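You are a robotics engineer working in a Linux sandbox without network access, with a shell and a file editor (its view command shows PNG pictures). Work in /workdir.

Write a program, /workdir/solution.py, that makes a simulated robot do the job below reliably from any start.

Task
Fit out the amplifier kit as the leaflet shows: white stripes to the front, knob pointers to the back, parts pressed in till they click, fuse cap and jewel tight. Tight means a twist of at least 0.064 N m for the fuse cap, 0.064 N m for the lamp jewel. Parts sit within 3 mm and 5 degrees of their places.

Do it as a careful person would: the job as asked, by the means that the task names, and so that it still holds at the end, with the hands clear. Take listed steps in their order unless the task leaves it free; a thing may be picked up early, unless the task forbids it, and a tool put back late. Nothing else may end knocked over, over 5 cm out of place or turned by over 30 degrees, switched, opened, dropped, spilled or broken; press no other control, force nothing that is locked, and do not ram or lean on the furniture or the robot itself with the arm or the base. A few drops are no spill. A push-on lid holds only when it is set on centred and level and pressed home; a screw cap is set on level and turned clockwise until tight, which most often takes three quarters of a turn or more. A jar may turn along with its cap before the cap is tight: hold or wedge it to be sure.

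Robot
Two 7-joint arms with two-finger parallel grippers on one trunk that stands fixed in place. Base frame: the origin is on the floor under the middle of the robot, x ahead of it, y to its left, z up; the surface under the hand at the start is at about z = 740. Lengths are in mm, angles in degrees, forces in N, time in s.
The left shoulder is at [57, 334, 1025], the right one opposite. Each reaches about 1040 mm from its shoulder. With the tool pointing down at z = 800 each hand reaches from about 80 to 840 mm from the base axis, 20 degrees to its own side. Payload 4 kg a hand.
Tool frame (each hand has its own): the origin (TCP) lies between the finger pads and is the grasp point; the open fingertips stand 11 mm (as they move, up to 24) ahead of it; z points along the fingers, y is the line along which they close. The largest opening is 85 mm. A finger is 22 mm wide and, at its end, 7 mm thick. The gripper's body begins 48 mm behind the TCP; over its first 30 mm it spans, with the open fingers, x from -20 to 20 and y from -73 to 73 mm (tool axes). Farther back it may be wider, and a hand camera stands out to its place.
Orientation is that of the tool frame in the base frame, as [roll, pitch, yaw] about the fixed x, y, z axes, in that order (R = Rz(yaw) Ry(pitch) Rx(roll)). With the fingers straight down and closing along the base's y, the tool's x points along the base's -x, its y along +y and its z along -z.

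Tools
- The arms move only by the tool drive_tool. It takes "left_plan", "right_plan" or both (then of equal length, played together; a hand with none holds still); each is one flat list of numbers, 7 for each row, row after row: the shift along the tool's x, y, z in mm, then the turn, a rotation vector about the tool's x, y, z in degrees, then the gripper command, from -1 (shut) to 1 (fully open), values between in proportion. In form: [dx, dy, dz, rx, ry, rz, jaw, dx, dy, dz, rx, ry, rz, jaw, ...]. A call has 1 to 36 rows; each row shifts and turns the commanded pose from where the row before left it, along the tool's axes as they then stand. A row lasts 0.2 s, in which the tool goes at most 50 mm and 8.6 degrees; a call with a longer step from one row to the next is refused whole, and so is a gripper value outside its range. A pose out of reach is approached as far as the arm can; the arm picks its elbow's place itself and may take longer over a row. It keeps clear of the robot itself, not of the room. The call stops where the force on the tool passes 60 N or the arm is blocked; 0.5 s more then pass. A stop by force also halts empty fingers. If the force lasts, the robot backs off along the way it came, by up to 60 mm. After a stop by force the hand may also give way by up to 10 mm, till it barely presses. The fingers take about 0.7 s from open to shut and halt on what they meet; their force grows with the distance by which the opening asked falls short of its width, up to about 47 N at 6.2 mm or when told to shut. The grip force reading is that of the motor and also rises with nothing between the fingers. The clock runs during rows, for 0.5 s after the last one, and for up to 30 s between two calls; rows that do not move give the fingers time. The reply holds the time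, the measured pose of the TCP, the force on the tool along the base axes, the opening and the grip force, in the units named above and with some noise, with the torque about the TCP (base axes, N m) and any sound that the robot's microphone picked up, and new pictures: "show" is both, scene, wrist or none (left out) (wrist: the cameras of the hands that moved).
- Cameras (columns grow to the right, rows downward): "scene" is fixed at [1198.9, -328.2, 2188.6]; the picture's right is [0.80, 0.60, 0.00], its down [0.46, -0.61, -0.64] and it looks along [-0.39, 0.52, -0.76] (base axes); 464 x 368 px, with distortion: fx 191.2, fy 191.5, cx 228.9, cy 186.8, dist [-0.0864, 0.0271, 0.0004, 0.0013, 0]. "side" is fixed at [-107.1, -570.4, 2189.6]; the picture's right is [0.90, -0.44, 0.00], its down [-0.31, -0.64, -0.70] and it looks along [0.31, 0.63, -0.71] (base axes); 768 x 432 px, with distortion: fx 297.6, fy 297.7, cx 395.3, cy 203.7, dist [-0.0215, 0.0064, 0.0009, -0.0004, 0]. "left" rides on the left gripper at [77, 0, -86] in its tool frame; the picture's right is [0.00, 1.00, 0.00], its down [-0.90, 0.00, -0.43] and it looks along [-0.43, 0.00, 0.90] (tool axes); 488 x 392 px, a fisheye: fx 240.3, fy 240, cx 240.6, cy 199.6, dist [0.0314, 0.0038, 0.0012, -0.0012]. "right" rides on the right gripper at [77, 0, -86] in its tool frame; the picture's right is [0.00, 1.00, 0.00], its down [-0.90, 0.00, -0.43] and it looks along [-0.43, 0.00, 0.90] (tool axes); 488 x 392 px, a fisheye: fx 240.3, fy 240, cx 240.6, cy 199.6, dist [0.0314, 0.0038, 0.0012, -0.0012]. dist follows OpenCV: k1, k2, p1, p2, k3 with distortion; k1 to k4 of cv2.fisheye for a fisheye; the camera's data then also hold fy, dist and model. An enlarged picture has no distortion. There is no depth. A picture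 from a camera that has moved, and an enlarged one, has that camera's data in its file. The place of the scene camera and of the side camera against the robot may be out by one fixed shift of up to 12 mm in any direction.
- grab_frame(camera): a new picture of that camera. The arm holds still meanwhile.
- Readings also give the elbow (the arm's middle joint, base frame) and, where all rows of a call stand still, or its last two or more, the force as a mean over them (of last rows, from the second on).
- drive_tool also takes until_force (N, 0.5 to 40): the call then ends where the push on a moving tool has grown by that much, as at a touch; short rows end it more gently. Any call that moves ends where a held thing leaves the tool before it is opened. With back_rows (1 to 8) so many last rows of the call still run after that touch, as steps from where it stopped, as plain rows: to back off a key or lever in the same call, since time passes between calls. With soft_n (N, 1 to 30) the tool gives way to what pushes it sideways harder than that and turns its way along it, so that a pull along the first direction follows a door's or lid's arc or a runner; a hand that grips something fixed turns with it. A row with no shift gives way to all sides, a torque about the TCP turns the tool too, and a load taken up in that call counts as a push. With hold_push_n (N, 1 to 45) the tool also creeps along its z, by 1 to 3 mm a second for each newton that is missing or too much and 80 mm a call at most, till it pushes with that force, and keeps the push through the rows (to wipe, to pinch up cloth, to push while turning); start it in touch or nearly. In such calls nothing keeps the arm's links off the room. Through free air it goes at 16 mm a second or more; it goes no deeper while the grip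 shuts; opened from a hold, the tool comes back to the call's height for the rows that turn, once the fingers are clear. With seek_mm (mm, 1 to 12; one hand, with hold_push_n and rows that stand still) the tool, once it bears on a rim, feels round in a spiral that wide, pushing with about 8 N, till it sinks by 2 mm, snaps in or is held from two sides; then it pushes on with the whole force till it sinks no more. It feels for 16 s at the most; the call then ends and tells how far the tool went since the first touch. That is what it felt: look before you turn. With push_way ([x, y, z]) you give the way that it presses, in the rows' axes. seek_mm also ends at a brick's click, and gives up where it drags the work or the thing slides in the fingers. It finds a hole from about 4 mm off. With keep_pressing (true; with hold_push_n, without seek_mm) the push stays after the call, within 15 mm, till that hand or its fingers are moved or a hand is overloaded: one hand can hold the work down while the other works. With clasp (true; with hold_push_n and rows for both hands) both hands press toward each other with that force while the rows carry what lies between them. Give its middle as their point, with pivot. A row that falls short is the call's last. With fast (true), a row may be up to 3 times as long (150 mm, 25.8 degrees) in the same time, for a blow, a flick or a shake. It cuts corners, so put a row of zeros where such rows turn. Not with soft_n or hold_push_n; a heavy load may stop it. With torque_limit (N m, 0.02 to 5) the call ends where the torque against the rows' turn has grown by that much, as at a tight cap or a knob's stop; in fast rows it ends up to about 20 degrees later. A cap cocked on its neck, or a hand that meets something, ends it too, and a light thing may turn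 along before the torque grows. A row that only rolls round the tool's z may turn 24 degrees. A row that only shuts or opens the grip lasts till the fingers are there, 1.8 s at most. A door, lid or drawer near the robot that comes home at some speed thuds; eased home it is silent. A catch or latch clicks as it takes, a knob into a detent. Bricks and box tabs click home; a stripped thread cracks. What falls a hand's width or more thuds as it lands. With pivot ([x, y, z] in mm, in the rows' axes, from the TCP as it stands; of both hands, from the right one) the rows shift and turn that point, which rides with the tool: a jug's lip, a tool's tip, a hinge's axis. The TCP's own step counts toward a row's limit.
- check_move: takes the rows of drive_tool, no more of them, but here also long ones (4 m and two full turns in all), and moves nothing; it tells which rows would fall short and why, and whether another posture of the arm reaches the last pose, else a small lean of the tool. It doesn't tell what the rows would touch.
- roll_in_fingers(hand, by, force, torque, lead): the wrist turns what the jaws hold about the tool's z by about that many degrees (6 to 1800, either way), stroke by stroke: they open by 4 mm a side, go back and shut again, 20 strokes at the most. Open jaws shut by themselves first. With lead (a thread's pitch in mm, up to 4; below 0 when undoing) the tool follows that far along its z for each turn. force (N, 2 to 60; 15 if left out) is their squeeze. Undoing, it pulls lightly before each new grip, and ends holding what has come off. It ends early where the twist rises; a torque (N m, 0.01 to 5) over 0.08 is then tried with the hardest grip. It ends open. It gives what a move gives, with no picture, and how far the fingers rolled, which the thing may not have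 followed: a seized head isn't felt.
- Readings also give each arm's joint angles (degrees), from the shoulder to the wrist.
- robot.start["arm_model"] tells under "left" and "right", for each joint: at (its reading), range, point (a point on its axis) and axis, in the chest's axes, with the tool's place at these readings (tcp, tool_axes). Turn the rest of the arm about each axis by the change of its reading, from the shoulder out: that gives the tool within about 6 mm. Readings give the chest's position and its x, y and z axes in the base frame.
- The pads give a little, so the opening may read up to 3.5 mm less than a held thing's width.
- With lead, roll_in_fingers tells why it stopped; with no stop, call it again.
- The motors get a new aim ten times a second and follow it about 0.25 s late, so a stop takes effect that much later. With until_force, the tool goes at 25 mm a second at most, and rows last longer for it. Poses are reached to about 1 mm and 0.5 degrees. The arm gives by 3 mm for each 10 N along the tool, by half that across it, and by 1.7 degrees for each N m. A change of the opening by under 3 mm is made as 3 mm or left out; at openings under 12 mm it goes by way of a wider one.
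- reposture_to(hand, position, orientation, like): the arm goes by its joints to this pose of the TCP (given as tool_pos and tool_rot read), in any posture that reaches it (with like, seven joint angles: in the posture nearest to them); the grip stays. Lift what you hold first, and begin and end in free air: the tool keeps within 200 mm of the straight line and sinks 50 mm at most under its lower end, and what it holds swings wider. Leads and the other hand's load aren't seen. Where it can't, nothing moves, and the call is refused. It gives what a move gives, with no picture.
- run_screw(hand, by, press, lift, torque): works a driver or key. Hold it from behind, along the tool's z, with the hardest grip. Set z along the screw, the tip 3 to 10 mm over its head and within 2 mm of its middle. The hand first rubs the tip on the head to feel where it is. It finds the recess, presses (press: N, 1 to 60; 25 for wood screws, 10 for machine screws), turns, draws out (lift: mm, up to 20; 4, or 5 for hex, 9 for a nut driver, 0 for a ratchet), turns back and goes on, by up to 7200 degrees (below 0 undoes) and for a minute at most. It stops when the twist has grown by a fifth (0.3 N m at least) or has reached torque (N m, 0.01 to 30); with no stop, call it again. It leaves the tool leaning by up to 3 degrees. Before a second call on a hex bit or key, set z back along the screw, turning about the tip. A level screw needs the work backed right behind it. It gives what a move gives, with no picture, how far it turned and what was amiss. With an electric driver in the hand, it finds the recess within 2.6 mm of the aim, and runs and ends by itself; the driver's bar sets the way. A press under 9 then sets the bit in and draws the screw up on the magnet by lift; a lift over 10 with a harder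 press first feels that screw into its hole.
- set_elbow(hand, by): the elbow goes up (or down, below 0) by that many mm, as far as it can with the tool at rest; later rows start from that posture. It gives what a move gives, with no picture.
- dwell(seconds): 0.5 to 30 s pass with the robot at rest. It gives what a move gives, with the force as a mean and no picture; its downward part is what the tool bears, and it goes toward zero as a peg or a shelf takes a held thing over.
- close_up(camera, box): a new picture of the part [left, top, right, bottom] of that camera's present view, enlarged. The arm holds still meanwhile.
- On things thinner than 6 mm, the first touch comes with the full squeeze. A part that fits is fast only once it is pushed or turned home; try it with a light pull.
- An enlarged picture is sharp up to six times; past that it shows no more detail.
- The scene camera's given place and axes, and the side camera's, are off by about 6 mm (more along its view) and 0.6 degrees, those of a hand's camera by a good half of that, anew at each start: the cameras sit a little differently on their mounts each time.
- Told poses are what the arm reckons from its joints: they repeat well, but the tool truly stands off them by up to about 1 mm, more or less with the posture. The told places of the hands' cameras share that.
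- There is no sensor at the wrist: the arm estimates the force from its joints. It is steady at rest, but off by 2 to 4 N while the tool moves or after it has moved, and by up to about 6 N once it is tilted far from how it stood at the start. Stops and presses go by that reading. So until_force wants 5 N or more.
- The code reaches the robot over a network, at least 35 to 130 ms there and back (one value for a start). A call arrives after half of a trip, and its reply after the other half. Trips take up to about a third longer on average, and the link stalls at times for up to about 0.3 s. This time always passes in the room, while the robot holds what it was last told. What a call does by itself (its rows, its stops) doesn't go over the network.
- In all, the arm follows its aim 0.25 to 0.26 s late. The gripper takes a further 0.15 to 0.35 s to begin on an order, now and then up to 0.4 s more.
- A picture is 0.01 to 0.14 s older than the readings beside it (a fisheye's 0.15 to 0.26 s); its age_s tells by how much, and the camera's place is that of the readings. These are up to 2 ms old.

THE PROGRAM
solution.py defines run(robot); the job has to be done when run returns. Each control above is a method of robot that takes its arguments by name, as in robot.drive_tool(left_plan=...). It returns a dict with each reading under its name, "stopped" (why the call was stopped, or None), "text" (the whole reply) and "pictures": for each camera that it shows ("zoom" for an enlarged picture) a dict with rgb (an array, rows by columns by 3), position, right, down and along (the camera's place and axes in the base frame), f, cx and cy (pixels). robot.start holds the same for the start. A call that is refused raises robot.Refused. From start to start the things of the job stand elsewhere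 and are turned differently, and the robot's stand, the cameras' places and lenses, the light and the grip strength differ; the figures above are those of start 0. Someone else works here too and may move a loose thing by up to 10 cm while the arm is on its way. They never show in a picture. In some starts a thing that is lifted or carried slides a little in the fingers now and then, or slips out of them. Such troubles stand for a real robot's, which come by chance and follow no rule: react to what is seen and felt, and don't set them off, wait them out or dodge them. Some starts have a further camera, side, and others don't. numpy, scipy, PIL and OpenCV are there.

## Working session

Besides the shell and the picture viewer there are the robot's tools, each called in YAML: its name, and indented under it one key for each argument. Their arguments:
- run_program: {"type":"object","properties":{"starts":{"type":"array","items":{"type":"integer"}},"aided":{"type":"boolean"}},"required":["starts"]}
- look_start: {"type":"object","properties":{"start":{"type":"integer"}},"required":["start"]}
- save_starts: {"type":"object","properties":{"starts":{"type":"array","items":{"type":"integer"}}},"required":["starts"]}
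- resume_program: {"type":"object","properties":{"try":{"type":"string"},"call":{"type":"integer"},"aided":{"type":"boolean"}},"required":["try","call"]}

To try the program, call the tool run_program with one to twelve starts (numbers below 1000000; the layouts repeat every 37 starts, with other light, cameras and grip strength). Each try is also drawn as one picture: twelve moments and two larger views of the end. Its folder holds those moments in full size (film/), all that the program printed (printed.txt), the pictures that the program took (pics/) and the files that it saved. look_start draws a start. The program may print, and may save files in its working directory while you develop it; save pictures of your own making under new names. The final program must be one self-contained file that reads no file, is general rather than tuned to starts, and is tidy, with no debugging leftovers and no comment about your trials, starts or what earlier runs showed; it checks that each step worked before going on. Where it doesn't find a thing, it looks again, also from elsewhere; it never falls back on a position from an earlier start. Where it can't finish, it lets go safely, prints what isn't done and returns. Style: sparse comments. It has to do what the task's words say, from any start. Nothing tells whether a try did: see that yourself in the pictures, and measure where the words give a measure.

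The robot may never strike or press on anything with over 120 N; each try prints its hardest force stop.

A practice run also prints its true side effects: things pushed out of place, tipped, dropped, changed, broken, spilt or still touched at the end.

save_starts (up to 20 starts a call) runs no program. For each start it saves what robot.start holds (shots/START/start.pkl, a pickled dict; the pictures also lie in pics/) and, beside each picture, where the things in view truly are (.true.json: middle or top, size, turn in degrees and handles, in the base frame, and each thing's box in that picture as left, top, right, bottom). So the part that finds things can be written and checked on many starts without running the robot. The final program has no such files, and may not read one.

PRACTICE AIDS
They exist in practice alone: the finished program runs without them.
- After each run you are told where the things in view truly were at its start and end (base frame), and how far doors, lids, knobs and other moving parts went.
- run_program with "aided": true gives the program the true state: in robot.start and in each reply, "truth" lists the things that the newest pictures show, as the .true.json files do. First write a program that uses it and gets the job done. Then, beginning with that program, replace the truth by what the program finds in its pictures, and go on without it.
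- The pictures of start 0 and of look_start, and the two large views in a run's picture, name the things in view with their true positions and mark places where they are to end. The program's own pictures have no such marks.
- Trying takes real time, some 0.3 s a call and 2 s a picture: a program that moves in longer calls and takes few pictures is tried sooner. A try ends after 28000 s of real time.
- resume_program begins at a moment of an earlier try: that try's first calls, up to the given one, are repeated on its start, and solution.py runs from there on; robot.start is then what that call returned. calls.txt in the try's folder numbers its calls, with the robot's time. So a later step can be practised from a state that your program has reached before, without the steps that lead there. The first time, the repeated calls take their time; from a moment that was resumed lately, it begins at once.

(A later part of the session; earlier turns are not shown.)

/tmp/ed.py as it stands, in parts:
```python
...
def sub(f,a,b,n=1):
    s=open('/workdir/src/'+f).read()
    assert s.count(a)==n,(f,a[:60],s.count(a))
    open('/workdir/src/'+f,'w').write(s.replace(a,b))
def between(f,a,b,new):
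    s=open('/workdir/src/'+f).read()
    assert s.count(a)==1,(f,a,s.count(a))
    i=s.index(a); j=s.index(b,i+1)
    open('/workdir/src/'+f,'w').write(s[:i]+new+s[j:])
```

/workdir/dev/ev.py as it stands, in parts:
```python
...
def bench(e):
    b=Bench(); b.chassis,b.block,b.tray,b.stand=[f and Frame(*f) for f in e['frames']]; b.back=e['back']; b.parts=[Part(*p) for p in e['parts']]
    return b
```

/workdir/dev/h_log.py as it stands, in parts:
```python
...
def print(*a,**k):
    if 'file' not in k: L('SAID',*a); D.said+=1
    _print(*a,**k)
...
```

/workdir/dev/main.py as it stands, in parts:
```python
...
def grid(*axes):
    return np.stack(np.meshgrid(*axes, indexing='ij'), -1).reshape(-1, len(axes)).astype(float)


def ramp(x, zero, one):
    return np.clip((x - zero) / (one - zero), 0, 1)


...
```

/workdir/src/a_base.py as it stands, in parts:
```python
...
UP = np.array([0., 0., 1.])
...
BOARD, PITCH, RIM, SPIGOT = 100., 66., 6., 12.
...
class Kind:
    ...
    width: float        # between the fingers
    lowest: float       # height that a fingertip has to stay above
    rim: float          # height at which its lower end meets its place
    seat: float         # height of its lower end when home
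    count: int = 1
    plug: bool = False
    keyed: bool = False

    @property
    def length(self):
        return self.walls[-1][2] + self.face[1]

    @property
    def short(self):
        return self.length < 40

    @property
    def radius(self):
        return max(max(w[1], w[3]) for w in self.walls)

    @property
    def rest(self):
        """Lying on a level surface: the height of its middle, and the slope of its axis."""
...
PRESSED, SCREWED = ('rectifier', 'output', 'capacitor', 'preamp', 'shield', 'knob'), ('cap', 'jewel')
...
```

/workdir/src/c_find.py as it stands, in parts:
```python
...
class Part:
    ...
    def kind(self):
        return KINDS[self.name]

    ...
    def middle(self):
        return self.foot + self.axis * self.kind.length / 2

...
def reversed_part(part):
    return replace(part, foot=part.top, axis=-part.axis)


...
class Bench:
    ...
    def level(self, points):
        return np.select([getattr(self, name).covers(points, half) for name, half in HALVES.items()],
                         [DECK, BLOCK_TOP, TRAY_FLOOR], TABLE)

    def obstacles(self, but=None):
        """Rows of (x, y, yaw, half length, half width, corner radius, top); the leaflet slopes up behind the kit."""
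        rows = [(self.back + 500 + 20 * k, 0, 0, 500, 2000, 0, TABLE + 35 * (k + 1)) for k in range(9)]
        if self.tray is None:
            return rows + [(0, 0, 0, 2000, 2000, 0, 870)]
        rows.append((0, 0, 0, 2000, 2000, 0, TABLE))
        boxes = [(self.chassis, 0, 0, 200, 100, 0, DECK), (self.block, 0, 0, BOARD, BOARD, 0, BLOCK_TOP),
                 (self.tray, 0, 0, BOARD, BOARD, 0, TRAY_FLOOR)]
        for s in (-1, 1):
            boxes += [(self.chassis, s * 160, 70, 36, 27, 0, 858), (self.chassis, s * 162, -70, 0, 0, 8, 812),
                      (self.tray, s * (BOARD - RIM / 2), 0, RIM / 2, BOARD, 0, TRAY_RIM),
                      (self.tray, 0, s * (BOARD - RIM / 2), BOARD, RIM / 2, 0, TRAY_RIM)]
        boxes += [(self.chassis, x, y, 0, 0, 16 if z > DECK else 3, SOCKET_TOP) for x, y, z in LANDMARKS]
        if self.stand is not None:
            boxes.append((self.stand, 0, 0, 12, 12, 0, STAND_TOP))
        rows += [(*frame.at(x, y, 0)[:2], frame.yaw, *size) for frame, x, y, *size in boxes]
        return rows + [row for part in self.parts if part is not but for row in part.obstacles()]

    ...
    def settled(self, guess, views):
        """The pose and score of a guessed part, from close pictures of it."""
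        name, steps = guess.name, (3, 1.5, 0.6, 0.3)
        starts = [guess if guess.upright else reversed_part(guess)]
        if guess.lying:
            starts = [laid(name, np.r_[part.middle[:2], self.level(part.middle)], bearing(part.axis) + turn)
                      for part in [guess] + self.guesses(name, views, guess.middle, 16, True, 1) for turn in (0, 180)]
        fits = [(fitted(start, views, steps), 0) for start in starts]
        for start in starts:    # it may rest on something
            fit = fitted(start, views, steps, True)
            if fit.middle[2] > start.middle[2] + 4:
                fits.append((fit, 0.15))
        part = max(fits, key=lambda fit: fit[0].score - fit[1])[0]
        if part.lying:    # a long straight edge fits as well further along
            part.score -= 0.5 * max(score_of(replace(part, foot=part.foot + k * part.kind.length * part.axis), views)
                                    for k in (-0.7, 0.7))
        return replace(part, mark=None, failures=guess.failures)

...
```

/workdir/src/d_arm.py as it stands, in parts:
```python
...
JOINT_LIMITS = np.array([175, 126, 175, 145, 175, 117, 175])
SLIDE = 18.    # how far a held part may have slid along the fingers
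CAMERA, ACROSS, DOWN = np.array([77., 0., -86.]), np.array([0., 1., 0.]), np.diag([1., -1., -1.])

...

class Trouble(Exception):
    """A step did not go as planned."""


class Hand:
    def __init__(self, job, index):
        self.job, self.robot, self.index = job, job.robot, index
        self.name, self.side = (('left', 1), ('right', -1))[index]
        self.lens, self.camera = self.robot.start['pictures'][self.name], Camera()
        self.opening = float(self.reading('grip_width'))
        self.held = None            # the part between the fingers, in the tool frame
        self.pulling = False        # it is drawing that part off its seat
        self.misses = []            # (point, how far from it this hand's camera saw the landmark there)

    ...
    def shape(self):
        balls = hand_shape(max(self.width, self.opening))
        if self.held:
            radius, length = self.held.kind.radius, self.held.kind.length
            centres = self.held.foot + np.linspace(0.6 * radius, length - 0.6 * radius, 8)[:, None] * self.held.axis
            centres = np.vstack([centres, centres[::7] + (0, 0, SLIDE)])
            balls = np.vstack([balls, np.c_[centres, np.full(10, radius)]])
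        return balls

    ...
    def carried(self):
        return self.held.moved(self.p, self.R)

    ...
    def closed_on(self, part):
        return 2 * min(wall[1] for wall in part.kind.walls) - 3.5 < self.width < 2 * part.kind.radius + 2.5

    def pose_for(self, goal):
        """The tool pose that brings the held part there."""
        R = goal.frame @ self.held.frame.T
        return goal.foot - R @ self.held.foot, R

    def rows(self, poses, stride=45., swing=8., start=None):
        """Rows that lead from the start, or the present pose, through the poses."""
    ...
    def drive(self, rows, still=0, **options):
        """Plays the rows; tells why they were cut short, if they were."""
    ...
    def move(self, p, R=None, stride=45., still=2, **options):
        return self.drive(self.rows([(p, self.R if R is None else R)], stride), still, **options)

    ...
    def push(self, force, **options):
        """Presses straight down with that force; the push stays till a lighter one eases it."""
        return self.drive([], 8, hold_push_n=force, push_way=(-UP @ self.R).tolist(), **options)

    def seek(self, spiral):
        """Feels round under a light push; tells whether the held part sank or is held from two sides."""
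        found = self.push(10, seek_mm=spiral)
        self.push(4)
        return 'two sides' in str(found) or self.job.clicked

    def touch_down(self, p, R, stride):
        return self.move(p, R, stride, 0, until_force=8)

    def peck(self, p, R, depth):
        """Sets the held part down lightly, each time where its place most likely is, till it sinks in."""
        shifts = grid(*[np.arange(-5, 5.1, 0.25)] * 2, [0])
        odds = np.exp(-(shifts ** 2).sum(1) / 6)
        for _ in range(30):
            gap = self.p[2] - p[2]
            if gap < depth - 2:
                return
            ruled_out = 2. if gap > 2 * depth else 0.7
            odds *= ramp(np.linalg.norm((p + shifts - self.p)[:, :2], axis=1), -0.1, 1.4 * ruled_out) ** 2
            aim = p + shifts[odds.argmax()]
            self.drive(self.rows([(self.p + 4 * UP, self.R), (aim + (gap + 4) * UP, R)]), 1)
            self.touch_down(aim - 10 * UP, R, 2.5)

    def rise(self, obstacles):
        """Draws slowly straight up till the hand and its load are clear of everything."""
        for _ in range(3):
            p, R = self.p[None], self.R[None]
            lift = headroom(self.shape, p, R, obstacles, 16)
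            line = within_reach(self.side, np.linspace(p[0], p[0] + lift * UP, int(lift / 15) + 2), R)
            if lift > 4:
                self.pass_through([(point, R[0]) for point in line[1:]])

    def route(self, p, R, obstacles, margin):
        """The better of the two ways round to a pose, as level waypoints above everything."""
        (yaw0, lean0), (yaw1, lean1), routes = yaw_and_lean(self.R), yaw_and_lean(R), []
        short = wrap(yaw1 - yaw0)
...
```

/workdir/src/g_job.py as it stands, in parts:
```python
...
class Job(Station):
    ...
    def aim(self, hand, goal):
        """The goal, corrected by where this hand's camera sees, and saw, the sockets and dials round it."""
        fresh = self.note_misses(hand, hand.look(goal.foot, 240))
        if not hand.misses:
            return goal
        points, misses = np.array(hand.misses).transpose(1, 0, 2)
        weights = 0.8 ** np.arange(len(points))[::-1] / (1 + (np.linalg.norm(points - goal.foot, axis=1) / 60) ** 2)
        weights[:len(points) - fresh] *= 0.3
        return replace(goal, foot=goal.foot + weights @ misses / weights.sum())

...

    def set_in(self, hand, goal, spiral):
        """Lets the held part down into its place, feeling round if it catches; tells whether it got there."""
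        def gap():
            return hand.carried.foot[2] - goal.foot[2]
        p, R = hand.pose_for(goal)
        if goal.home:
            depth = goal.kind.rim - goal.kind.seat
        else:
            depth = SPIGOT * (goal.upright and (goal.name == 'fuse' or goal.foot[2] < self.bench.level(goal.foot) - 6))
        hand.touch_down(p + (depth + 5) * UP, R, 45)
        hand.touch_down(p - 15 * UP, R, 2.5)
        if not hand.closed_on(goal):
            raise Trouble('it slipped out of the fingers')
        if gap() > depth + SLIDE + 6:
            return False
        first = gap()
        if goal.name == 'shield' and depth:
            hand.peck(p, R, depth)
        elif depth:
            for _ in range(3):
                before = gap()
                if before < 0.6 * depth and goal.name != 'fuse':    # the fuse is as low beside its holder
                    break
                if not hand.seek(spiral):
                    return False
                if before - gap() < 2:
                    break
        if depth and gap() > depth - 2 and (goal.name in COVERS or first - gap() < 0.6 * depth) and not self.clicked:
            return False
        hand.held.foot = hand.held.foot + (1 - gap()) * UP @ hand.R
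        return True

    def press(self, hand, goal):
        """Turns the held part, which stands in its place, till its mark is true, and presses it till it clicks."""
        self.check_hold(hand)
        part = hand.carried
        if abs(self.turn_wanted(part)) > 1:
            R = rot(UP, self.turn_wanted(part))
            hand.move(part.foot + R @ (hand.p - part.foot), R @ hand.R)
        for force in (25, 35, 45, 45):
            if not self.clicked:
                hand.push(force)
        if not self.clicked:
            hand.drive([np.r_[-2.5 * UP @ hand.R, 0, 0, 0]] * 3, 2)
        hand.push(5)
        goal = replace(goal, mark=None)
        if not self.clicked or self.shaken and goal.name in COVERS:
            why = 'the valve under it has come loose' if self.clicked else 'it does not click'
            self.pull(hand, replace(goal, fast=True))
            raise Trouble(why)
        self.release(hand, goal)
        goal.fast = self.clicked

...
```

```bash
cd /workdir; f=runs/035_start13/log.txt; n=$(grep -n -m1 "SAID capacitor: its mark" $f | cut -d: -f1); sed -n "$((n-14)),$((n+26))p" $f | cut -c1-135 | grep -v -E "hold_=4|hold_=5|took"; n=$(grep -n -m1 "SAID preamp" $f | cut -d: -f1); sed -n "$((n-3)),$((n+8))p" $f | cut -c1-135
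```

```text
 681 1477.9    drive until=8 [372.1 -43.4 882.7] F [-1.1  0.6  1.6] w 32.8  the force on the tool changed by as much as w
 682 1479.2    drive until=8 [372.2 -43.5 882.7] F [-1.1  1.1  2. ] w 32.8  the force on the tool changed by as much as w
 683 1484.6    drive hold_=10 seek_=10 [371.4 -46.  870.7] F [-1.  -1.3 -0.1] w 32.8  it sank and bears again, or is held from two 
 685 1503.6    drive hold_=10 seek_=10 [369.1 -45.1 870.8] F [10.8 -5.9  5.5] w 32.8  
 686 1505.8   set_in False off [-1.1 -3.3 14.7]
 688 1508.8 SAID capacitor: it does not go in
 688 1508.8 RECOVER
 693 1515.8   hold w 32.8 was err [  0.6   0.4 -13.4] tilt 2/0 dyaw -3 | turned 2.6
 696 1520.1    drive until=8 [436.5 313.6 812. ] F [-0.8 -0.6  1. ] w 32.8  the force on the tool changed by as much as w
 696 1520.1   set_in True off [-0.5 -0.2  0.3]
 707 1539.6  chassis True Frame(origin=array([532.6, -56. ,   0. ]), yaw=np.float64(-6.72258211762765))
 728 1577.0  mark capacitor None 5 err [ 0.7  1.7 13.3] tilt 0/0 
 728 1577.0 SAID capacitor: its mark is not to be seen
 728 1577.0 RECOVER
 734 1586.1  examine capacitor 0.00->0.68 [438.3 313.7 790.3] [-0. -0.  1.] err [ 1.3  1.7 13.3] tilt 0/0
 751 1616.2  mark capacitor None 5 err [ 1.3  1.7 13.3] tilt 0/0 
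 751 1616.2 SAID capacitor: its mark is not to be seen
 751 1616.2 RECOVER
 758 1634.4  examine capacitor 0.00->0.53 [435.3 308.9 790.3] [-0. -0.  1.] err [-1.7 -3.1 13.3] tilt 0/0 dyaw 2
 765 1643.4    reposture left [481.27 251.38 968.5 ]
 767 1644.8  search ['capacitor'] 2
 775 1667.1  examine capacitor 1.46->1.37 [437.8 312.7 777. ] [0. 0. 1.] err [0.8 0.7 0. ] tilt 0/0
 778 1669.7  mark capacitor None 1 err [0.8 0.7 0. ] tilt 0/0 dyaw -0 
 778 1669.7 LEG capacitor [438. 313. 777.] L [ 0. 20. 55.] spin 0.0 cost 1 ('capacitor', -160, -8) 1945
 781 1672.7   reach capacitor 1.42 moved [1.5 1.  0. ] err [2.3 1.7 0. ] tilt 0/0 dyaw -0
 788 1685.7   hold w 32.8 was err [-2.1  0.6 -0.8] tilt 0/0 dyaw -1 | turned -0.1
 789 1685.7   aim [-0.38  2.66] fresh 2 err [-2.1  0.6 -0.8] tilt 0/0 dyaw -1
 792 1691.7    drive until=8 [372.6 -42.6 857.3] F [-1.3  0.3  0.6] w 32.8  the force on the tool changed by as much as w
 792 1691.7   set_in True off [0.2 0.2 1.6]
 793 1691.7   hold w 32.8 was err [-2.5  0.7  0.2] tilt 1/0 dyaw -1 | turned 0.1
 794 1694.0    drive hold_=25 [372.8 -42.7 856.9] F [-5.9  6.1 24.5] w 32.8  
 795 1696.2    drive hold_=35 [372.3 -42.2 856.1] F [-7.9 10.  34.6] w 32.8 snap 
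 801 1704.5  mark capacitor (-160, -8) 1 err [ 0.8 -1.2 -0.2] tilt 0/0 dyaw -0 wanted -0.5
 801 1704.5 DONE ('capacitor', -160, -8)
 801 1704.5 FORCE ('capacitor', -160, -8)
 801 1704.5 RESEAT ('capacitor', -160, -8) False
 804 1707.4   reach capacitor 0.85 moved [-0.2  2.   0. ] err [ 0.5  0.8 -0.2] tilt 0/0 dyaw -0
1003 2045.9 DONE ('preamp', 30, -4)
1003 2045.9 LEG preamp [488. 141. 754.] R [-72.     4.35  59.  ] spin 175.0 cost 46 stop [547. 148. 745.] [0. 0. 1.] 2340
1006 2055.5   reach preamp 0.28 moved [-1.2 -2.   0. ] err [5.2 0.9 0.4] tilt 92/92
1006 2055.5 SAID preamp: it is not where it was
1006 2055.5 RECOVER
1015 2076.9  board block True Frame(origin=array([623.4, 202.1,   0. ]), yaw=np.float64(-9.699999990296796))
1022 2085.1  examine preamp 0.00->1.26 [482.4 139.7 754.4] [-0.03  1.   -0.03] err [0.4 1.7 0.4] tilt 92/92
1022 2085.1 LEG preamp [482. 140. 754.] L [-54.     4.35  59.  ] spin 180.0 cost 38 stop [547. 148. 745.] [0. 0. 1.] 2371
1025 2096.0   reach preamp 1.52 moved [-0.5 -2.2  0. ] err [-0.1 -0.6  0.4] tilt 92/92
1028 2101.7   took w 26.9
1035 2118.3    drive until=8 [556.4 160.5 816.7] F [-4.3 -0.5  1.9] w 26.9  the force on the tool changed by as much as w
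1035 2118.3   set_in True off [0.3 0.  1.2]
```

```bash
cd /workdir/dev; cat > t42.py <<'EOF'
from main import *
rng=np.random.default_rng(1)
sh=grid(*[np.arange(-4,4.1,0.25)]*2)
def sim(var,a,b,c,d,sig=1.1):
    N=[];B=[];G=[]
    for _ in range(1500):
        t=rng.normal(size=2)*sig; odds=np.exp(-(sh**2).sum(1)/var); aim=np.zeros(2); nb=ng=0
        for n in range(1,41):
            told=aim+rng.normal(size=2)*0.4; e=np.linalg.norm(told+rng.normal(size=2)*0.3-t)
            if e<0.65: break
            far=np.linalg.norm(sh-told,axis=1); nb+=e>2.1; ng+=e>3.3
            odds*=0.02+(ramp(far,1.2,2.6) if e>2.1 else ramp(far,a,b)*ramp(far,c,d))
            aim=sh[odds.argmax()]
        N.append(n);B.append(nb);G.append(ng)
    N=np.array(N); print(var,a,b,c,d,'mean',N.mean().round(1),'>20',(N>20).mean().round(3),'base',np.mean(B).round(2),'glass',(np.array(G)>0).mean().round(3))
for p in [(4,0,1.1,3.2,1.8),(2.5,0,1.1,3.2,1.8),(4,-0.3,1.1,3.2,1.8),(4,-0.3,1.1,2.8,1.5),(2.5,-0.3,1.1,2.8,1.5),(4,-0.5,1.3,2.8,1.5)]: sim(*p)
sim(2.5,-0.3,1.1,2.8,1.5,0.6)
EOF
python t42.py
```

```text
4 0 1.1 3.2 1.8 mean 5.1 >20 0.002 base 1.03 glass 0.121
2.5 0 1.1 3.2 1.8 mean 5.4 >20 0.003 base 1.07 glass 0.119
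4 -0.3 1.1 3.2 1.8 mean 5.2 >20 0.003 base 1.07 glass 0.134
4 -0.3 1.1 2.8 1.5 mean 5.3 >20 0.003 base 1.1 glass 0.135
2.5 -0.3 1.1 2.8 1.5 mean 5.4 >20 0.003 base 1.06 glass 0.123
4 -0.5 1.3 2.8 1.5 mean 5.2 >20 0.002 base 0.99 glass 0.114
2.5 -0.3 1.1 2.8 1.5 mean 3.9 >20 0.002 base 0.27 glass 0.005
```

```bash
cd /workdir; cat > /tmp/e1.py <<'EOF'
import sys; sys.path.insert(0,'/tmp')
from ed import *
sub('a_base.py', """    @property
    def radius(self):""", """    @property
    def slide(self):
        \"\"\"How far it may slide along the fingers and still be held.\"\"\"
        return min(0.6 * self.length, 28)

    @property
    def radius(self):""")
sub('d_arm.py', "SLIDE = 18.    # how far a held part may have slid along the fingers\n", "")
sub('d_arm.py', "centres[::7] + (0, 0, SLIDE)])", "centres[::7] + (0, 0, self.held.kind.slide)])")
sub('d_arm.py', """        self.misses = []  """, """        self.drift = np.zeros(3)    # how far from its aim it felt the sockets with the shields
        self.misses = []  """)
sub('d_arm.py', "class Trouble(Exception):", '''def has_sunk(before, gap, depth):
    """Whether a part's heights over its seat show that it has gone from the rim to the bottom."""
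    return 0.6 * depth < before - gap < depth + 2


class Trouble(Exception):''')
between('d_arm.py', "    def peck(self, p, R, depth):", "    def rise(self", '''    def peck(self, p, R, depth):
        """Sets the held shield down lightly, each time where its socket most likely is; tells whether it sank."""
        shifts = grid(*[np.arange(-4, 4.1, 0.25)] * 2, [0])
        odds, before = np.exp(-(shifts ** 2).sum(1) / 4), np.inf
        for _ in range(20):
            gap = self.p[2] - p[2]
            if gap < depth - 2 or has_sunk(before, gap, depth):
                self.drift += 0.7 * (self.p - p) * (1, 1, 0)
                return True
            far, on_valve = np.linalg.norm((p + shifts - self.p)[:, :2], axis=1), gap > 1.8 * depth
            odds *= 0.02 + (ramp(far, 1.2, 2.6) if on_valve else ramp(far, 0, 1.1) * ramp(far, 3.2, 1.8))
            aim, before = p + shifts[odds.argmax()], gap
            self.drive(self.rows([(self.p + 23 * UP, self.R), (aim + (gap + 23) * UP, R)], 6), 1)
            self.touch_down(aim - 10 * UP, R, 2.5)
        return False

    def lift_off(self, height):
        """Raises the held part gently; tells whether it came."""
        start = self.p
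        if self.move(start + height * UP, None, 2.5, 0, until_force=9) and self.p[2] < start[2] + 2.5:
            self.push(4)
            return False
        self.move(start + height * UP)
        return True

''')
sub('g_job.py', "        return replace(goal, foot=goal.foot + weights @ misses / weights.sum())",
 "        return replace(goal, foot=goal.foot + weights @ misses / weights.sum() + hand.drift * (goal.name == 'shield'))")
between('g_job.py', "    def set_in(self, hand, goal, spiral):", "    def press(self", '''    def set_in(self, hand, goal, spiral):
        """Lets the held part down into its place, feeling round if it catches; tells whether it got there."""
        def gap():
            return hand.carried.foot[2] - goal.foot[2]

        def is_in():
            return self.clicked or gap() < 0.6 * depth or has_sunk(first, gap(), depth)
        p, R = hand.pose_for(goal)
        depth = self.bench.depth(goal)
        hand.touch_down(p + (depth + 5) * UP, R, 45)
        hand.touch_down(p - 15 * UP, R, 2.5)
        if not hand.closed_on(goal):
            raise Trouble('it slipped out of the fingers')
        first = gap()
        if first > depth + goal.kind.slide + 6:
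            return False
        if goal.name == 'shield' and depth:
            found = hand.peck(p, R, depth)
        else:
            centred = goal.name != 'fuse'    # the fuse is as low beside its holder as in it
            for _ in range(3 * bool(depth)):
                before = gap()
                if centred and is_in():
                    break
                centred = hand.seek(spiral) or goal.name != 'fuse'
                if before - gap() < 2:
                    break
            found = not depth or centred and is_in()
        low = gap()
        if found or not hand.lift_off(depth + 6):
            hand.held.foot = hand.held.foot + (1 - gap()) * UP @ hand.R
            return True
        if goal.name != 'shield':    # if the rim is that much higher, the part has slid in the fingers and was in
            beside = p + (3 if goal.name in SCREWED else 5) * R[:, 1]
            hand.move(np.r_[beside[:2], hand.p[2]], R)
            hand.touch_down(beside, R, 2.5)
            if has_sunk(gap(), low, depth):
                hand.held.foot = hand.held.foot + (1 - low) * UP @ hand.R
        return False

''')
sub('c_find.py', """    def obstacles(self, but=None):""", """    def depth(self, goal):
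        \"\"\"How far a part sinks from the rim of that place.\"\"\"
        if goal.home:
            return goal.kind.rim - goal.kind.seat
        return SPIGOT * (goal.upright and (goal.name == 'fuse' or goal.foot[2] < self.level(goal.foot) - 6))

    def obstacles(self, but=None):""")
sub('c_find.py', """        starts = [guess if guess.upright else reversed_part(guess)]
        if guess.lying:
""", """        starts = [guess if guess.upright else reversed_part(guess)]
        if starts[0].foot[2] > self.level(guess.middle) + 4 and not guess.home:
            starts.append(Part(name, np.r_[guess.middle[:2], self.level(guess.middle)], UP))
        if guess.lying:
""")
EOF
python /tmp/e1.py; grep -n SLIDE src/*.py; dev/build.sh h_log.py; sed -n '/def put/,/def set_in/p' src/g_job.py
```

```text
    def put(self, hand, goal):
        """Carries the held part to the goal, sets it in, and presses it home if that is its place."""
        self.hover(hand, *hand.pose_for(goal))
        height, self.clicked = hand.p[2], False
        for spiral in (3, 6, 10):
            self.check_hold(hand)
            aimed = self.aim(hand, goal) if goal.home else goal
            p, R = hand.pose_for(aimed)
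            hand.settle(np.r_[p[:2], height], R)
            if self.set_in(hand, aimed, min(spiral, goal.kind.radius)):
                break
            hand.settle(np.r_[hand.p[:2], height], R, 10)
        else:
            raise Trouble('it does not go in')
        if goal.home and goal.name in PRESSED:
            self.press(hand, goal)
        else:
            in_hole = goal.upright and (goal.kind.plug or goal.name == 'fuse')
            self.release(hand, replace(goal, mark=None, fast=bool(goal.home) and goal.name == 'fuse',
                                       score=float(in_hole or bool(goal.home))))

    def set_in(self, hand, goal, spiral):
```

```bash
cd /workdir; cat > /tmp/e1.py <<'EOF'
import sys; sys.path.insert(0,'/tmp')
from ed import *
between('a_base.py', "    @property\n    def slide(self):", "    @property\n    def radius", "")
sub('d_arm.py', "centres[::7] + (0, 0, self.held.kind.slide)])", "centres[::7] + (0, 0, SLIDE)])")
sub('d_arm.py', "CAMERA, ACROSS, DOWN =", "SLIDE = 18.    # room left under a held part, which may slide in the fingers\nCAMERA, ACROSS, DOWN =")
sub('g_job.py', "first > depth + goal.kind.slide + 6:", "first > depth + 0.45 * goal.kind.length + 4:")
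EOF
python /tmp/e1.py; dev/build.sh h_log.py; python -c "import solution"; f=runs/035_start2/log.txt; n=$(grep -n -m1 "SAID capacitor" $f | cut -d: -f1); sed -n "$((n+13)),$((n+28))p" $f | cut -c1-135 | grep -v -E "hold_=4|hold_=5|took"; for s in 1 2 5 9 14 19 20 13; do grep stroke runs/035_start$s/log.txt | awk '{k=$4; n[k]++; a[k]=$5; sw[k]=$6; t[k]=t[k]" "$9} END{for(k in n){m=split(t[k],x," "); printf "%s %d/%d last %s %s %s %s | ",k,a[k],sw[k],x[m-3],x[m-2],x[m-1],x[m]} print ""}'; done
```

```text
 377  632.0   set_in False off [-0.1 -0.3 40.4]
 382  640.3    drive until=8 [440.4 316.3 827.6] F [-0.4  1.8 -0.4] w 32.4  the force on the tool changed by as much as w
 390  649.6  chassis True Frame(origin=array([589.76,  27.88,   0.  ]), yaw=np.float64(-88.76562998497728))
 396  656.9  examine capacitor 0.00->0.22 [453.6 314.4 806.7] [0.   0.01 1.  ] no truth
 402  662.6  search ['capacitor'] 2
 408  668.3  examine capacitor 1.23->1.29 [483.6 298.8 756.5] [ 0.96 -0.28  0.  ] err [ 1.6 -0.2 -0.5] tilt 90/90
 408  668.3 LEG capacitor [484. 299. 756.] L [-72.     7.42  55.  ] spin 180.0 cost 20 stop [644. 422. 746.] [0. 0. 1.] 738
 411  676.9   reach capacitor 1.50 moved [ 1.  -0.2  0. ] err [ 2.6 -0.5 -0.5] tilt 90/90
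 420  695.4    drive until=8 [641.5 437.9 807. ] F [-2.8  1.3  0.1] w 32.4  the force on the tool changed by as much as w
 420  695.4   set_in True off [-0.   0.3  2. ]
 431  710.2  mark capacitor None 3 err [ 0.3 -0.6  0.5] tilt 0/0 dyaw -1 
 431  710.2 LEG capacitor [644. 422. 782.] L [ 8. 20. 55.] spin 0.0 cost 3 ('capacitor', 160, -8) 777
 434  713.2   reach capacitor 1.08 moved [0.2 0.8 0. ] err [0.5 0.2 0.5] tilt 0/0 dyaw -1
 443  729.9   hold w 32.9 was err [ 0.  -0.2 -0.2] tilt 0/0 dyaw -1 | turned 0.4
cap 1320/120 last 0.06 0.28 0.44 0.36 | jewel 1170/90 last -0.05 0.3 0.36 0.27 | 
cap 1200/120 last 0.1 0.28 0.45 0.44 | jewel 1260/90 last 0.09 0.46 0.37 0.24 | 
cap 1440/120 last 0.12 0.38 0.48 0.5 | jewel 1200/120 last -0.13 0.2 0.34 0.29 | 
cap 1320/120 last 0.08 0.43 0.42 0.45 | jewel 1260/90 last 0.15 0.33 0.4 0.46 | 
cap 1320/120 last 0.07 0.5 0.48 0.47 | jewel 1260/90 last 0.04 0.21 0.33 0.45 | 
cap 1320/120 last -0.18 0.39 0.51 0.34 | jewel 1260/90 last 0.06 0.35 0.42 0.37 | 
cap 1260/90 last 0.05 0.43 0.44 0.44 | jewel 1100/20 last 0.0 0.15 0.38 0.33 | 
cap 1200/120 last 0.1 0.25 0.4 0.38 | jewel 1260/90 last 0.11 0.22 0.26 0.33 | 
```

run_program:
  starts: [3,8,10,11,12,16,17,5]
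  aided: true

```text
start 3: the program ran to its end; ended at 1588 s after 882 calls; force stops 0; side effects: none; picture: runs/037_start3/film.png
truly, at the start (base frame, mm): amplifier chassis middle [558.0, -122.0, 799.0], turned -79.0 degrees; mains fuse middle [544.0, -389.0, 762.0], turned -90.0 degrees; output valve middle [676.0, 281.0, 795.0], turned -70.0 degrees; output valve middle [676.0, 149.0, 795.0], turned -125.0 degrees; rectifier valve middle [676.0, 215.0, 797.0], turned -40.0 degrees; plug-in capacitor middle [610.0, 281.0, 782.0], turned -105.0 degrees; plug-in capacitor middle [610.0, 149.0, 782.0], turned -60.0 degrees; preamp valve middle [610.0, 215.0, 781.0], turned -140.0 degrees; preamp valve middle [544.0, 281.0, 781.0], turned -80.0 degrees; preamp valve middle [544.0, 215.0, 781.0], turned -50.0 degrees; preamp valve middle [491.0, 322.0, 754.0], turned 149.0 degrees; valve shield middle [676.0, -389.0, 786.0], turned -90.0 degrees; valve shield middle [676.0, -455.0, 786.0], turned -90.0 degrees; valve shield middle [682.0, -508.0, 786.0], turned 96.0 degrees; valve shield middle [610.0, -521.0, 786.0], turned -90.0 degrees; control knob middle [612.0, -385.0, 755.0], turned -65.0 degrees
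truly, at the end (base frame, mm): amplifier chassis middle [558.0, -122.0, 799.0], turned -79.0 degrees; mains fuse middle [458.0, 23.0, 812.0], turned -38.0 degrees; output valve middle [621.0, -109.0, 847.0], turned -79.0 degrees; output valve middle [635.0, -180.0, 847.0], turned -79.0 degrees; rectifier valve middle [607.0, -39.0, 850.0], turned -79.0 degrees; plug-in capacitor middle [582.0, -280.0, 835.0], turned -79.0 degrees; plug-in capacitor middle [519.0, 33.0, 835.0], turned -78.0 degrees; preamp valve middle [560.0, -152.0, 834.0], turned -78.0 degrees; preamp valve middle [549.0, -93.0, 834.0], turned -79.0 degrees; preamp valve middle [537.0, -34.0, 834.0], turned -77.0 degrees; preamp valve middle [572.0, -211.0, 834.0], turned -79.0 degrees; valve shield middle [549.0, -93.0, 836.0], turned 103.0 degrees; valve shield middle [537.0, -34.0, 836.0], turned 143.0 degrees; valve shield middle [560.0, -152.0, 836.0], turned -73.0 degrees; valve shield middle [572.0, -211.0, 836.0], turned 104.0 degrees; control knob middle [511.0, -223.0, 807.0], turned -78.0 degrees

start 8: the program ran to its end; ended at 1559 s after 875 calls; force stops 0; side effects: none; picture: runs/037_start8/film.png
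truly, at the start (base frame, mm): amplifier chassis middle [525.0, -117.0, 799.0], turned -174.0 degrees; mains fuse middle [596.0, -290.0, 762.0], turned -89.0 degrees; output valve middle [726.0, 381.0, 795.0], turned -70.0 degrees; output valve middle [726.0, 249.0, 795.0], turned -125.0 degrees; rectifier valve middle [726.0, 315.0, 797.0], turned -40.0 degrees; plug-in capacitor middle [660.0, 381.0, 782.0], turned -105.0 degrees; plug-in capacitor middle [660.0, 249.0, 782.0], turned -60.0 degrees; preamp valve middle [623.0, 464.0, 754.0], turned -21.0 degrees; preamp valve middle [507.0, 531.0, 754.0], turned -55.0 degrees; preamp valve middle [594.0, 315.0, 781.0], turned -50.0 degrees; preamp valve middle [594.0, 249.0, 781.0], turned -115.0 degrees; valve shield middle [728.0, -289.0, 786.0], turned -89.0 degrees; valve shield middle [729.0, -355.0, 786.0], turned -89.0 degrees; valve shield middle [729.0, -421.0, 786.0], turned -89.0 degrees; valve shield middle [663.0, -422.0, 786.0], turned -89.0 degrees; control knob middle [664.0, -286.0, 755.0], turned -64.0 degrees
truly, at the end (base frame, mm): amplifier chassis middle [525.0, -117.0, 799.0], turned -174.0 degrees; mains fuse middle [679.0, -30.0, 812.0], turned 177.0 degrees; output valve middle [532.0, -181.0, 847.0], turned -175.0 degrees; output valve middle [461.0, -188.0, 847.0], turned -173.0 degrees; rectifier valve middle [604.0, -173.0, 850.0], turned -173.0 degrees; plug-in capacitor middle [366.0, -126.0, 835.0], turned -174.0 degrees; plug-in capacitor middle [684.0, -92.0, 835.0], turned -174.0 degrees; preamp valve middle [436.0, -123.0, 834.0], turned -173.0 degrees; preamp valve middle [495.0, -116.0, 834.0], turned -172.0 degrees; preamp valve middle [614.0, -103.0, 834.0], turned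 -174.0 degrees; preamp valve middle [555.0, -110.0, 834.0], turned -172.0 degrees; valve shield middle [614.0, -103.0, 836.0], turned 51.0 degrees; valve shield middle [555.0, -110.0, 836.0], turned 8.0 degrees; valve shield middle [436.0, -123.0, 836.0], turned 6.0 degrees; valve shield middle [495.0, -116.0, 836.0], turned 4.0 degrees; control knob middle [429.0, -61.0, 807.0], turned -174.0 degrees

start 10: the program ran to its end; ended at 1526 s after 857 calls; force stops 0; side effects: none; picture: runs/037_start10/film.png
truly, at the start (base frame, mm): amplifier chassis middle [620.0, 5.0, 799.0], turned -6.0 degrees; mains fuse middle [631.0, -232.0, 762.0], turned -80.0 degrees; output valve middle [782.0, 419.0, 795.0], turned -78.0 degrees; output valve middle [764.0, 289.0, 795.0], turned -133.0 degrees; rectifier valve middle [773.0, 354.0, 797.0], turned -48.0 degrees; plug-in capacitor middle [717.0, 428.0, 782.0], turned -113.0 degrees; plug-in capacitor middle [699.0, 298.0, 782.0], turned -68.0 degrees; preamp valve middle [708.0, 363.0, 781.0], turned -148.0 degrees; preamp valve middle [652.0, 437.0, 781.0], turned -88.0 degrees; preamp valve middle [643.0, 372.0, 781.0], turned -58.0 degrees; preamp valve middle [634.0, 307.0, 781.0], turned -123.0 degrees; valve shield middle [761.0, -209.0, 786.0], turned -80.0 degrees; valve shield middle [772.0, -274.0, 786.0], turned -80.0 degrees; valve shield middle [784.0, -338.0, 786.0], turned -80.0 degrees; valve shield middle [719.0, -350.0, 786.0], turned -80.0 degrees; control knob middle [697.0, -216.0, 755.0], turned -55.0 degrees
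truly, at the end (base frame, mm): amplifier chassis middle [620.0, 5.0, 799.0], turned -6.0 degrees; mains fuse middle [452.0, -48.0, 812.0], turned -101.0 degrees; output valve middle [627.0, 68.0, 847.0], turned -6.0 degrees; output valve middle [698.0, 61.0, 847.0], turned -8.0 degrees; rectifier valve middle [555.0, 76.0, 850.0], turned -5.0 degrees; plug-in capacitor middle [460.0, 13.0, 835.0], turned -5.0 degrees; plug-in capacitor middle [779.0, -19.0, 835.0], turned -6.0 degrees; preamp valve middle [530.0, 10.0, 834.0], turned -5.0 degrees; preamp valve middle [650.0, -2.0, 834.0], turned -7.0 degrees; preamp valve middle [590.0, 4.0, 834.0], turned -6.0 degrees; preamp valve middle [709.0, -8.0, 834.0], turned -6.0 degrees; valve shield middle [590.0, 4.0, 836.0], turned 59.0 degrees; valve shield middle [650.0, -2.0, 836.0], turned -76.0 degrees; valve shield middle [709.0, -8.0, 836.0], turned -80.0 degrees; valve shield middle [530.0, 10.0, 836.0], turned -175.0 degrees; control knob middle [703.0, -70.0, 807.0], turned -6.0 degrees
jewel: the right hand was stopped: stopped in row 6 (right hand): the held thing left the tool; the commanded pose is now the measured one

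start 11: the program ran to its end; ended at 1416 s after 799 calls; force stops 0; side effects: none; picture: runs/037_start11/film.png
truly, at the start (base frame, mm): amplifier chassis middle [519.0, 75.0, 799.0], turned 7.0 degrees; output valve middle [725.0, 386.0, 795.0], turned -69.0 degrees; output valve middle [728.0, 254.0, 795.0], turned -124.0 degrees; rectifier valve middle [726.0, 320.0, 797.0], turned -39.0 degrees; plug-in capacitor middle [659.0, 384.0, 782.0], turned -104.0 degrees; plug-in capacitor middle [662.0, 252.0, 782.0], turned -59.0 degrees; preamp valve middle [660.0, 318.0, 781.0], turned -139.0 degrees; preamp valve middle [593.0, 383.0, 781.0], turned -79.0 degrees; preamp valve middle [594.0, 317.0, 781.0], turned -49.0 degrees; preamp valve middle [596.0, 251.0, 781.0], turned -114.0 degrees; valve shield middle [760.0, -263.0, 786.0], turned -89.0 degrees; valve shield middle [761.0, -329.0, 786.0], turned -89.0 degrees; valve shield middle [762.0, -395.0, 786.0], turned -89.0 degrees; valve shield middle [696.0, -395.0, 786.0], turned -89.0 degrees; control knob middle [696.0, -259.0, 755.0], turned -64.0 degrees; control knob middle [707.0, -301.0, 755.0], turned -129.0 degrees
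truly, at the end (base frame, mm): amplifier chassis middle [520.0, 75.0, 799.0], turned 7.0 degrees; output valve middle [512.0, 138.0, 847.0], turned 7.0 degrees; output valve middle [583.0, 147.0, 847.0], turned 7.0 degrees; rectifier valve middle [440.0, 129.0, 850.0], turned 7.0 degrees; plug-in capacitor middle [679.0, 86.0, 835.0], turned 7.0 degrees; plug-in capacitor middle [362.0, 47.0, 835.0], turned 7.0 degrees; preamp valve middle [550.0, 74.0, 834.0], turned 7.0 degrees; preamp valve middle [490.0, 67.0, 834.0], turned 8.0 degrees; preamp valve middle [431.0, 60.0, 834.0], turned 9.0 degrees; preamp valve middle [609.0, 81.0, 834.0], turned 7.0 degrees; valve shield middle [550.0, 74.0, 836.0], turned 58.0 degrees; valve shield middle [490.0, 67.0, 836.0], turned 78.0 degrees; valve shield middle [609.0, 81.0, 836.0], turned -26.0 degrees; valve shield middle [431.0, 60.0, 836.0], turned -175.0 degrees; control knob middle [617.0, 20.0, 807.0], turned 8.0 degrees; control knob middle [557.0, 13.0, 807.0], turned 8.0 degrees

start 12: the program ran to its end; ended at 1488 s after 848 calls; force stops 0; side effects: none; picture: runs/037_start12/film.png
truly, at the start (base frame, mm): amplifier chassis middle [617.0, 35.0, 799.0], turned 94.0 degrees; mains fuse middle [569.0, -248.0, 762.0], turned -89.0 degrees; output valve middle [631.0, 533.0, 758.0], turned 112.0 degrees; output valve middle [676.0, 299.0, 795.0], turned -125.0 degrees; rectifier valve middle [676.0, 365.0, 797.0], turned -40.0 degrees; plug-in capacitor middle [610.0, 431.0, 782.0], turned -105.0 degrees; plug-in capacitor middle [610.0, 299.0, 782.0], turned -60.0 degrees; preamp valve middle [610.0, 365.0, 781.0], turned -140.0 degrees; preamp valve middle [544.0,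 431.0, 781.0], turned -80.0 degrees; preamp valve middle [544.0, 365.0, 781.0], turned -50.0 degrees; preamp valve middle [544.0, 299.0, 781.0], turned -115.0 degrees; valve shield middle [701.0, -245.0, 786.0], turned -89.0 degrees; valve shield middle [702.0, -311.0, 786.0], turned -89.0 degrees; valve shield middle [704.0, -377.0, 786.0], turned -89.0 degrees; valve shield middle [638.0, -378.0, 786.0], turned -89.0 degrees; control knob middle [637.0, -242.0, 755.0], turned -64.0 degrees
truly, at the end (base frame, mm): amplifier chassis middle [616.0, 36.0, 799.0], turned 94.0 degrees; mains fuse middle [698.0, -121.0, 812.0], turned -83.0 degrees; output valve middle [547.0, 103.0, 847.0], turned 95.0 degrees; output valve middle [552.0, 31.0, 847.0], turned 95.0 degrees; rectifier valve middle [558.0, -41.0, 850.0], turned 94.0 degrees; plug-in capacitor middle [612.0, 196.0, 835.0], turned 94.0 degrees; plug-in capacitor middle [636.0, -123.0, 835.0], turned 96.0 degrees; preamp valve middle [627.0, -54.0, 834.0], turned 96.0 degrees; preamp valve middle [618.0, 66.0, 834.0], turned 95.0 degrees; preamp valve middle [622.0, 6.0, 834.0], turned 95.0 degrees; preamp valve middle [613.0, 126.0, 834.0], turned 94.0 degrees; valve shield middle [618.0, 66.0, 836.0], turned -85.0 degrees; valve shield middle [627.0, -54.0, 836.0], turned -49.0 degrees; valve shield middle [613.0, 126.0, 836.0], turned -85.0 degrees; valve shield middle [622.0, 6.0, 836.0], turned -83.0 degrees; control knob middle [675.0, 131.0, 807.0], turned 91.0 degrees

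start 16: the program ran to its end; ended at 1390 s after 793 calls; force stops 0; side effects: none; picture: runs/037_start16/film.png
truly, at the start (base frame, mm): amplifier chassis middle [546.0, -9.0, 799.0], turned -90.0 degrees; mains fuse middle [543.0, -290.0, 762.0], turned -90.0 degrees; output valve middle [661.0, 380.0, 795.0], turned -70.0 degrees; output valve middle [660.0, 248.0, 795.0], turned -125.0 degrees; rectifier valve middle [661.0, 314.0, 797.0], turned -40.0 degrees; plug-in capacitor middle [595.0, 380.0, 782.0], turned -105.0 degrees; plug-in capacitor middle [594.0, 248.0, 782.0], turned -60.0 degrees; preamp valve middle [595.0, 314.0, 781.0], turned -140.0 degrees; preamp valve middle [529.0, 381.0, 781.0], turned -80.0 degrees; preamp valve middle [529.0, 315.0, 781.0], turned -50.0 degrees; preamp valve middle [528.0, 249.0, 781.0], turned -115.0 degrees; valve shield middle [675.0, -291.0, 786.0], turned -90.0 degrees; valve shield middle [675.0, -357.0, 786.0], turned -90.0 degrees; valve shield middle [674.0, -423.0, 786.0], turned -90.0 degrees; valve shield middle [608.0, -423.0, 786.0], turned -90.0 degrees; control knob middle [611.0, -287.0, 755.0], turned -65.0 degrees
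truly, at the end (base frame, mm): amplifier chassis middle [547.0, -9.0, 799.0], turned -90.0 degrees; mains fuse middle [477.0, 153.0, 812.0], turned 114.0 degrees; output valve middle [611.0, -9.0, 847.0], turned -90.0 degrees; output valve middle [611.0, -81.0, 847.0], turned -89.0 degrees; rectifier valve middle [610.0, 63.0, 850.0], turned -90.0 degrees; plug-in capacitor middle [539.0, -169.0, 835.0], turned -91.0 degrees; plug-in capacitor middle [538.0, 151.0, 835.0], turned -91.0 degrees; preamp valve middle [543.0, -39.0, 834.0], turned -90.0 degrees; preamp valve middle [542.0, 21.0, 834.0], turned -90.0 degrees; preamp valve middle [542.0, 81.0, 834.0], turned -90.0 degrees; preamp valve middle [543.0, -99.0, 834.0], turned -89.0 degrees; valve shield middle [542.0, 21.0, 836.0], turned 92.0 degrees; valve shield middle [542.0, 81.0, 836.0], turned 132.0 degrees; valve shield middle [543.0, -99.0, 836.0], turned 93.0 degrees; valve shield middle [543.0, -39.0, 836.0], turned 92.0 degrees; control knob middle [481.0, -99.0, 807.0], turned -89.0 degrees

start 17: the program ran to its end; ended at 1769 s after 964 calls; force stops 0; side effects: none; picture: runs/037_start17/film.png
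truly, at the start (base frame, mm): amplifier chassis middle [561.0, 22.0, 799.0], turned -87.0 degrees; mains fuse middle [604.0, -248.0, 762.0], turned -91.0 degrees; output valve middle [726.0, 431.0, 795.0], turned -70.0 degrees; output valve middle [726.0, 299.0, 795.0], turned -125.0 degrees; rectifier valve middle [726.0, 365.0, 797.0], turned -40.0 degrees; plug-in capacitor middle [660.0, 431.0, 782.0], turned -105.0 degrees; plug-in capacitor middle [660.0, 299.0, 782.0], turned -60.0 degrees; preamp valve middle [660.0, 365.0, 781.0], turned -140.0 degrees; preamp valve middle [642.0, 531.0, 754.0], turned 86.0 degrees; preamp valve middle [538.0, 370.0, 754.0], turned -19.0 degrees; preamp valve middle [594.0, 299.0, 781.0], turned -115.0 degrees; valve shield middle [736.0, -251.0, 786.0], turned -91.0 degrees; valve shield middle [734.0, -317.0, 786.0], turned -91.0 degrees; valve shield middle [742.0, -376.0, 786.0], turned 152.0 degrees; valve shield middle [667.0, -382.0, 786.0], turned -91.0 degrees; control knob middle [672.0, -246.0, 755.0], turned -66.0 degrees
truly, at the end (base frame, mm): amplifier chassis middle [561.0, 22.0, 799.0], turned -87.0 degrees; mains fuse middle [484.0, 181.0, 812.0], turned 142.0 degrees; output valve middle [625.0, 25.0, 847.0], turned -87.0 degrees; output valve middle [628.0, -47.0, 847.0], turned -90.0 degrees; rectifier valve middle [622.0, 97.0, 850.0], turned -88.0 degrees; plug-in capacitor middle [560.0, -138.0, 835.0], turned -89.0 degrees; plug-in capacitor middle [546.0, 182.0, 835.0], turned -88.0 degrees; preamp valve middle [553.0, 112.0, 834.0], turned -87.0 degrees; preamp valve middle [559.0, -8.0, 834.0], turned -88.0 degrees; preamp valve middle [561.0, -68.0, 834.0], turned -88.0 degrees; preamp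 valve middle [556.0, 52.0, 834.0], turned -87.0 degrees; valve shield middle [559.0, -8.0, 836.0], turned 95.0 degrees; valve shield middle [556.0, 52.0, 836.0], turned 93.0 degrees; valve shield middle [561.0, -68.0, 836.0], turned -19.0 degrees; valve shield middle [553.0, 112.0, 836.0], turned 91.0 degrees; control knob middle [499.0, -71.0, 807.0], turned -87.0 degrees
shield: the right hand was stopped: stopped in row 11 (right hand): the held thing left the tool; the commanded pose is now the measured one

start 5: the program ran to its end; ended at 1412 s after 815 calls; force stops 0; side effects: none; picture: runs/037_start5/film.png
truly, at the start (base frame, mm): amplifier chassis middle [514.0, -20.0, 799.0], turned -17.0 degrees; output valve middle [675.0, 379.0, 795.0], turned -77.0 degrees; output valve middle [659.0, 248.0, 795.0], turned -132.0 degrees; rectifier valve middle [667.0, 313.0, 797.0], turned -47.0 degrees; plug-in capacitor middle [609.0, 387.0, 782.0], turned -112.0 degrees; plug-in capacitor middle [593.0, 256.0, 782.0], turned -67.0 degrees; preamp valve middle [601.0, 321.0, 781.0], turned -147.0 degrees; preamp valve middle [544.0, 395.0, 781.0], turned -87.0 degrees; preamp valve middle [536.0, 329.0, 781.0], turned -57.0 degrees; preamp valve middle [528.0, 264.0, 781.0], turned -122.0 degrees; valve shield middle [713.0, -294.0, 786.0], turned -90.0 degrees; valve shield middle [712.0, -359.0, 786.0], turned -90.0 degrees; valve shield middle [712.0, -425.0, 786.0], turned -90.0 degrees; valve shield middle [646.0, -425.0, 786.0], turned -90.0 degrees; control knob middle [649.0, -289.0, 755.0], turned -65.0 degrees; control knob middle [658.0, -331.0, 755.0], turned -130.0 degrees
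truly, at the end (base frame, mm): amplifier chassis middle [514.0, -20.0, 799.0], turned -17.0 degrees; output valve middle [533.0, 41.0, 847.0], turned -18.0 degrees; output valve middle [602.0, 20.0, 847.0], turned -19.0 degrees; rectifier valve middle [464.0, 62.0, 850.0], turned -16.0 degrees; plug-in capacitor middle [665.0, -75.0, 835.0], turned -18.0 degrees; plug-in capacitor middle [359.0, 20.0, 835.0], turned -17.0 degrees; preamp valve middle [427.0, 3.0, 834.0], turned -18.0 degrees; preamp valve middle [541.0, -33.0, 834.0], turned -16.0 degrees; preamp valve middle [484.0, -15.0, 834.0], turned -16.0 degrees; preamp valve middle [599.0, -50.0, 834.0], turned -15.0 degrees; valve shield middle [484.0, -15.0, 836.0], turned 161.0 degrees; valve shield middle [427.0, 3.0, 836.0], turned -131.0 degrees; valve shield middle [599.0, -50.0, 836.0], turned 161.0 degrees; valve shield middle [541.0, -33.0, 836.0], turned 160.0 degrees; control knob middle [581.0, -110.0, 807.0], turned -17.0 degrees; control knob middle [466.0, -74.0, 807.0], turned -17.0 degrees
fuse: it is not where it was
```

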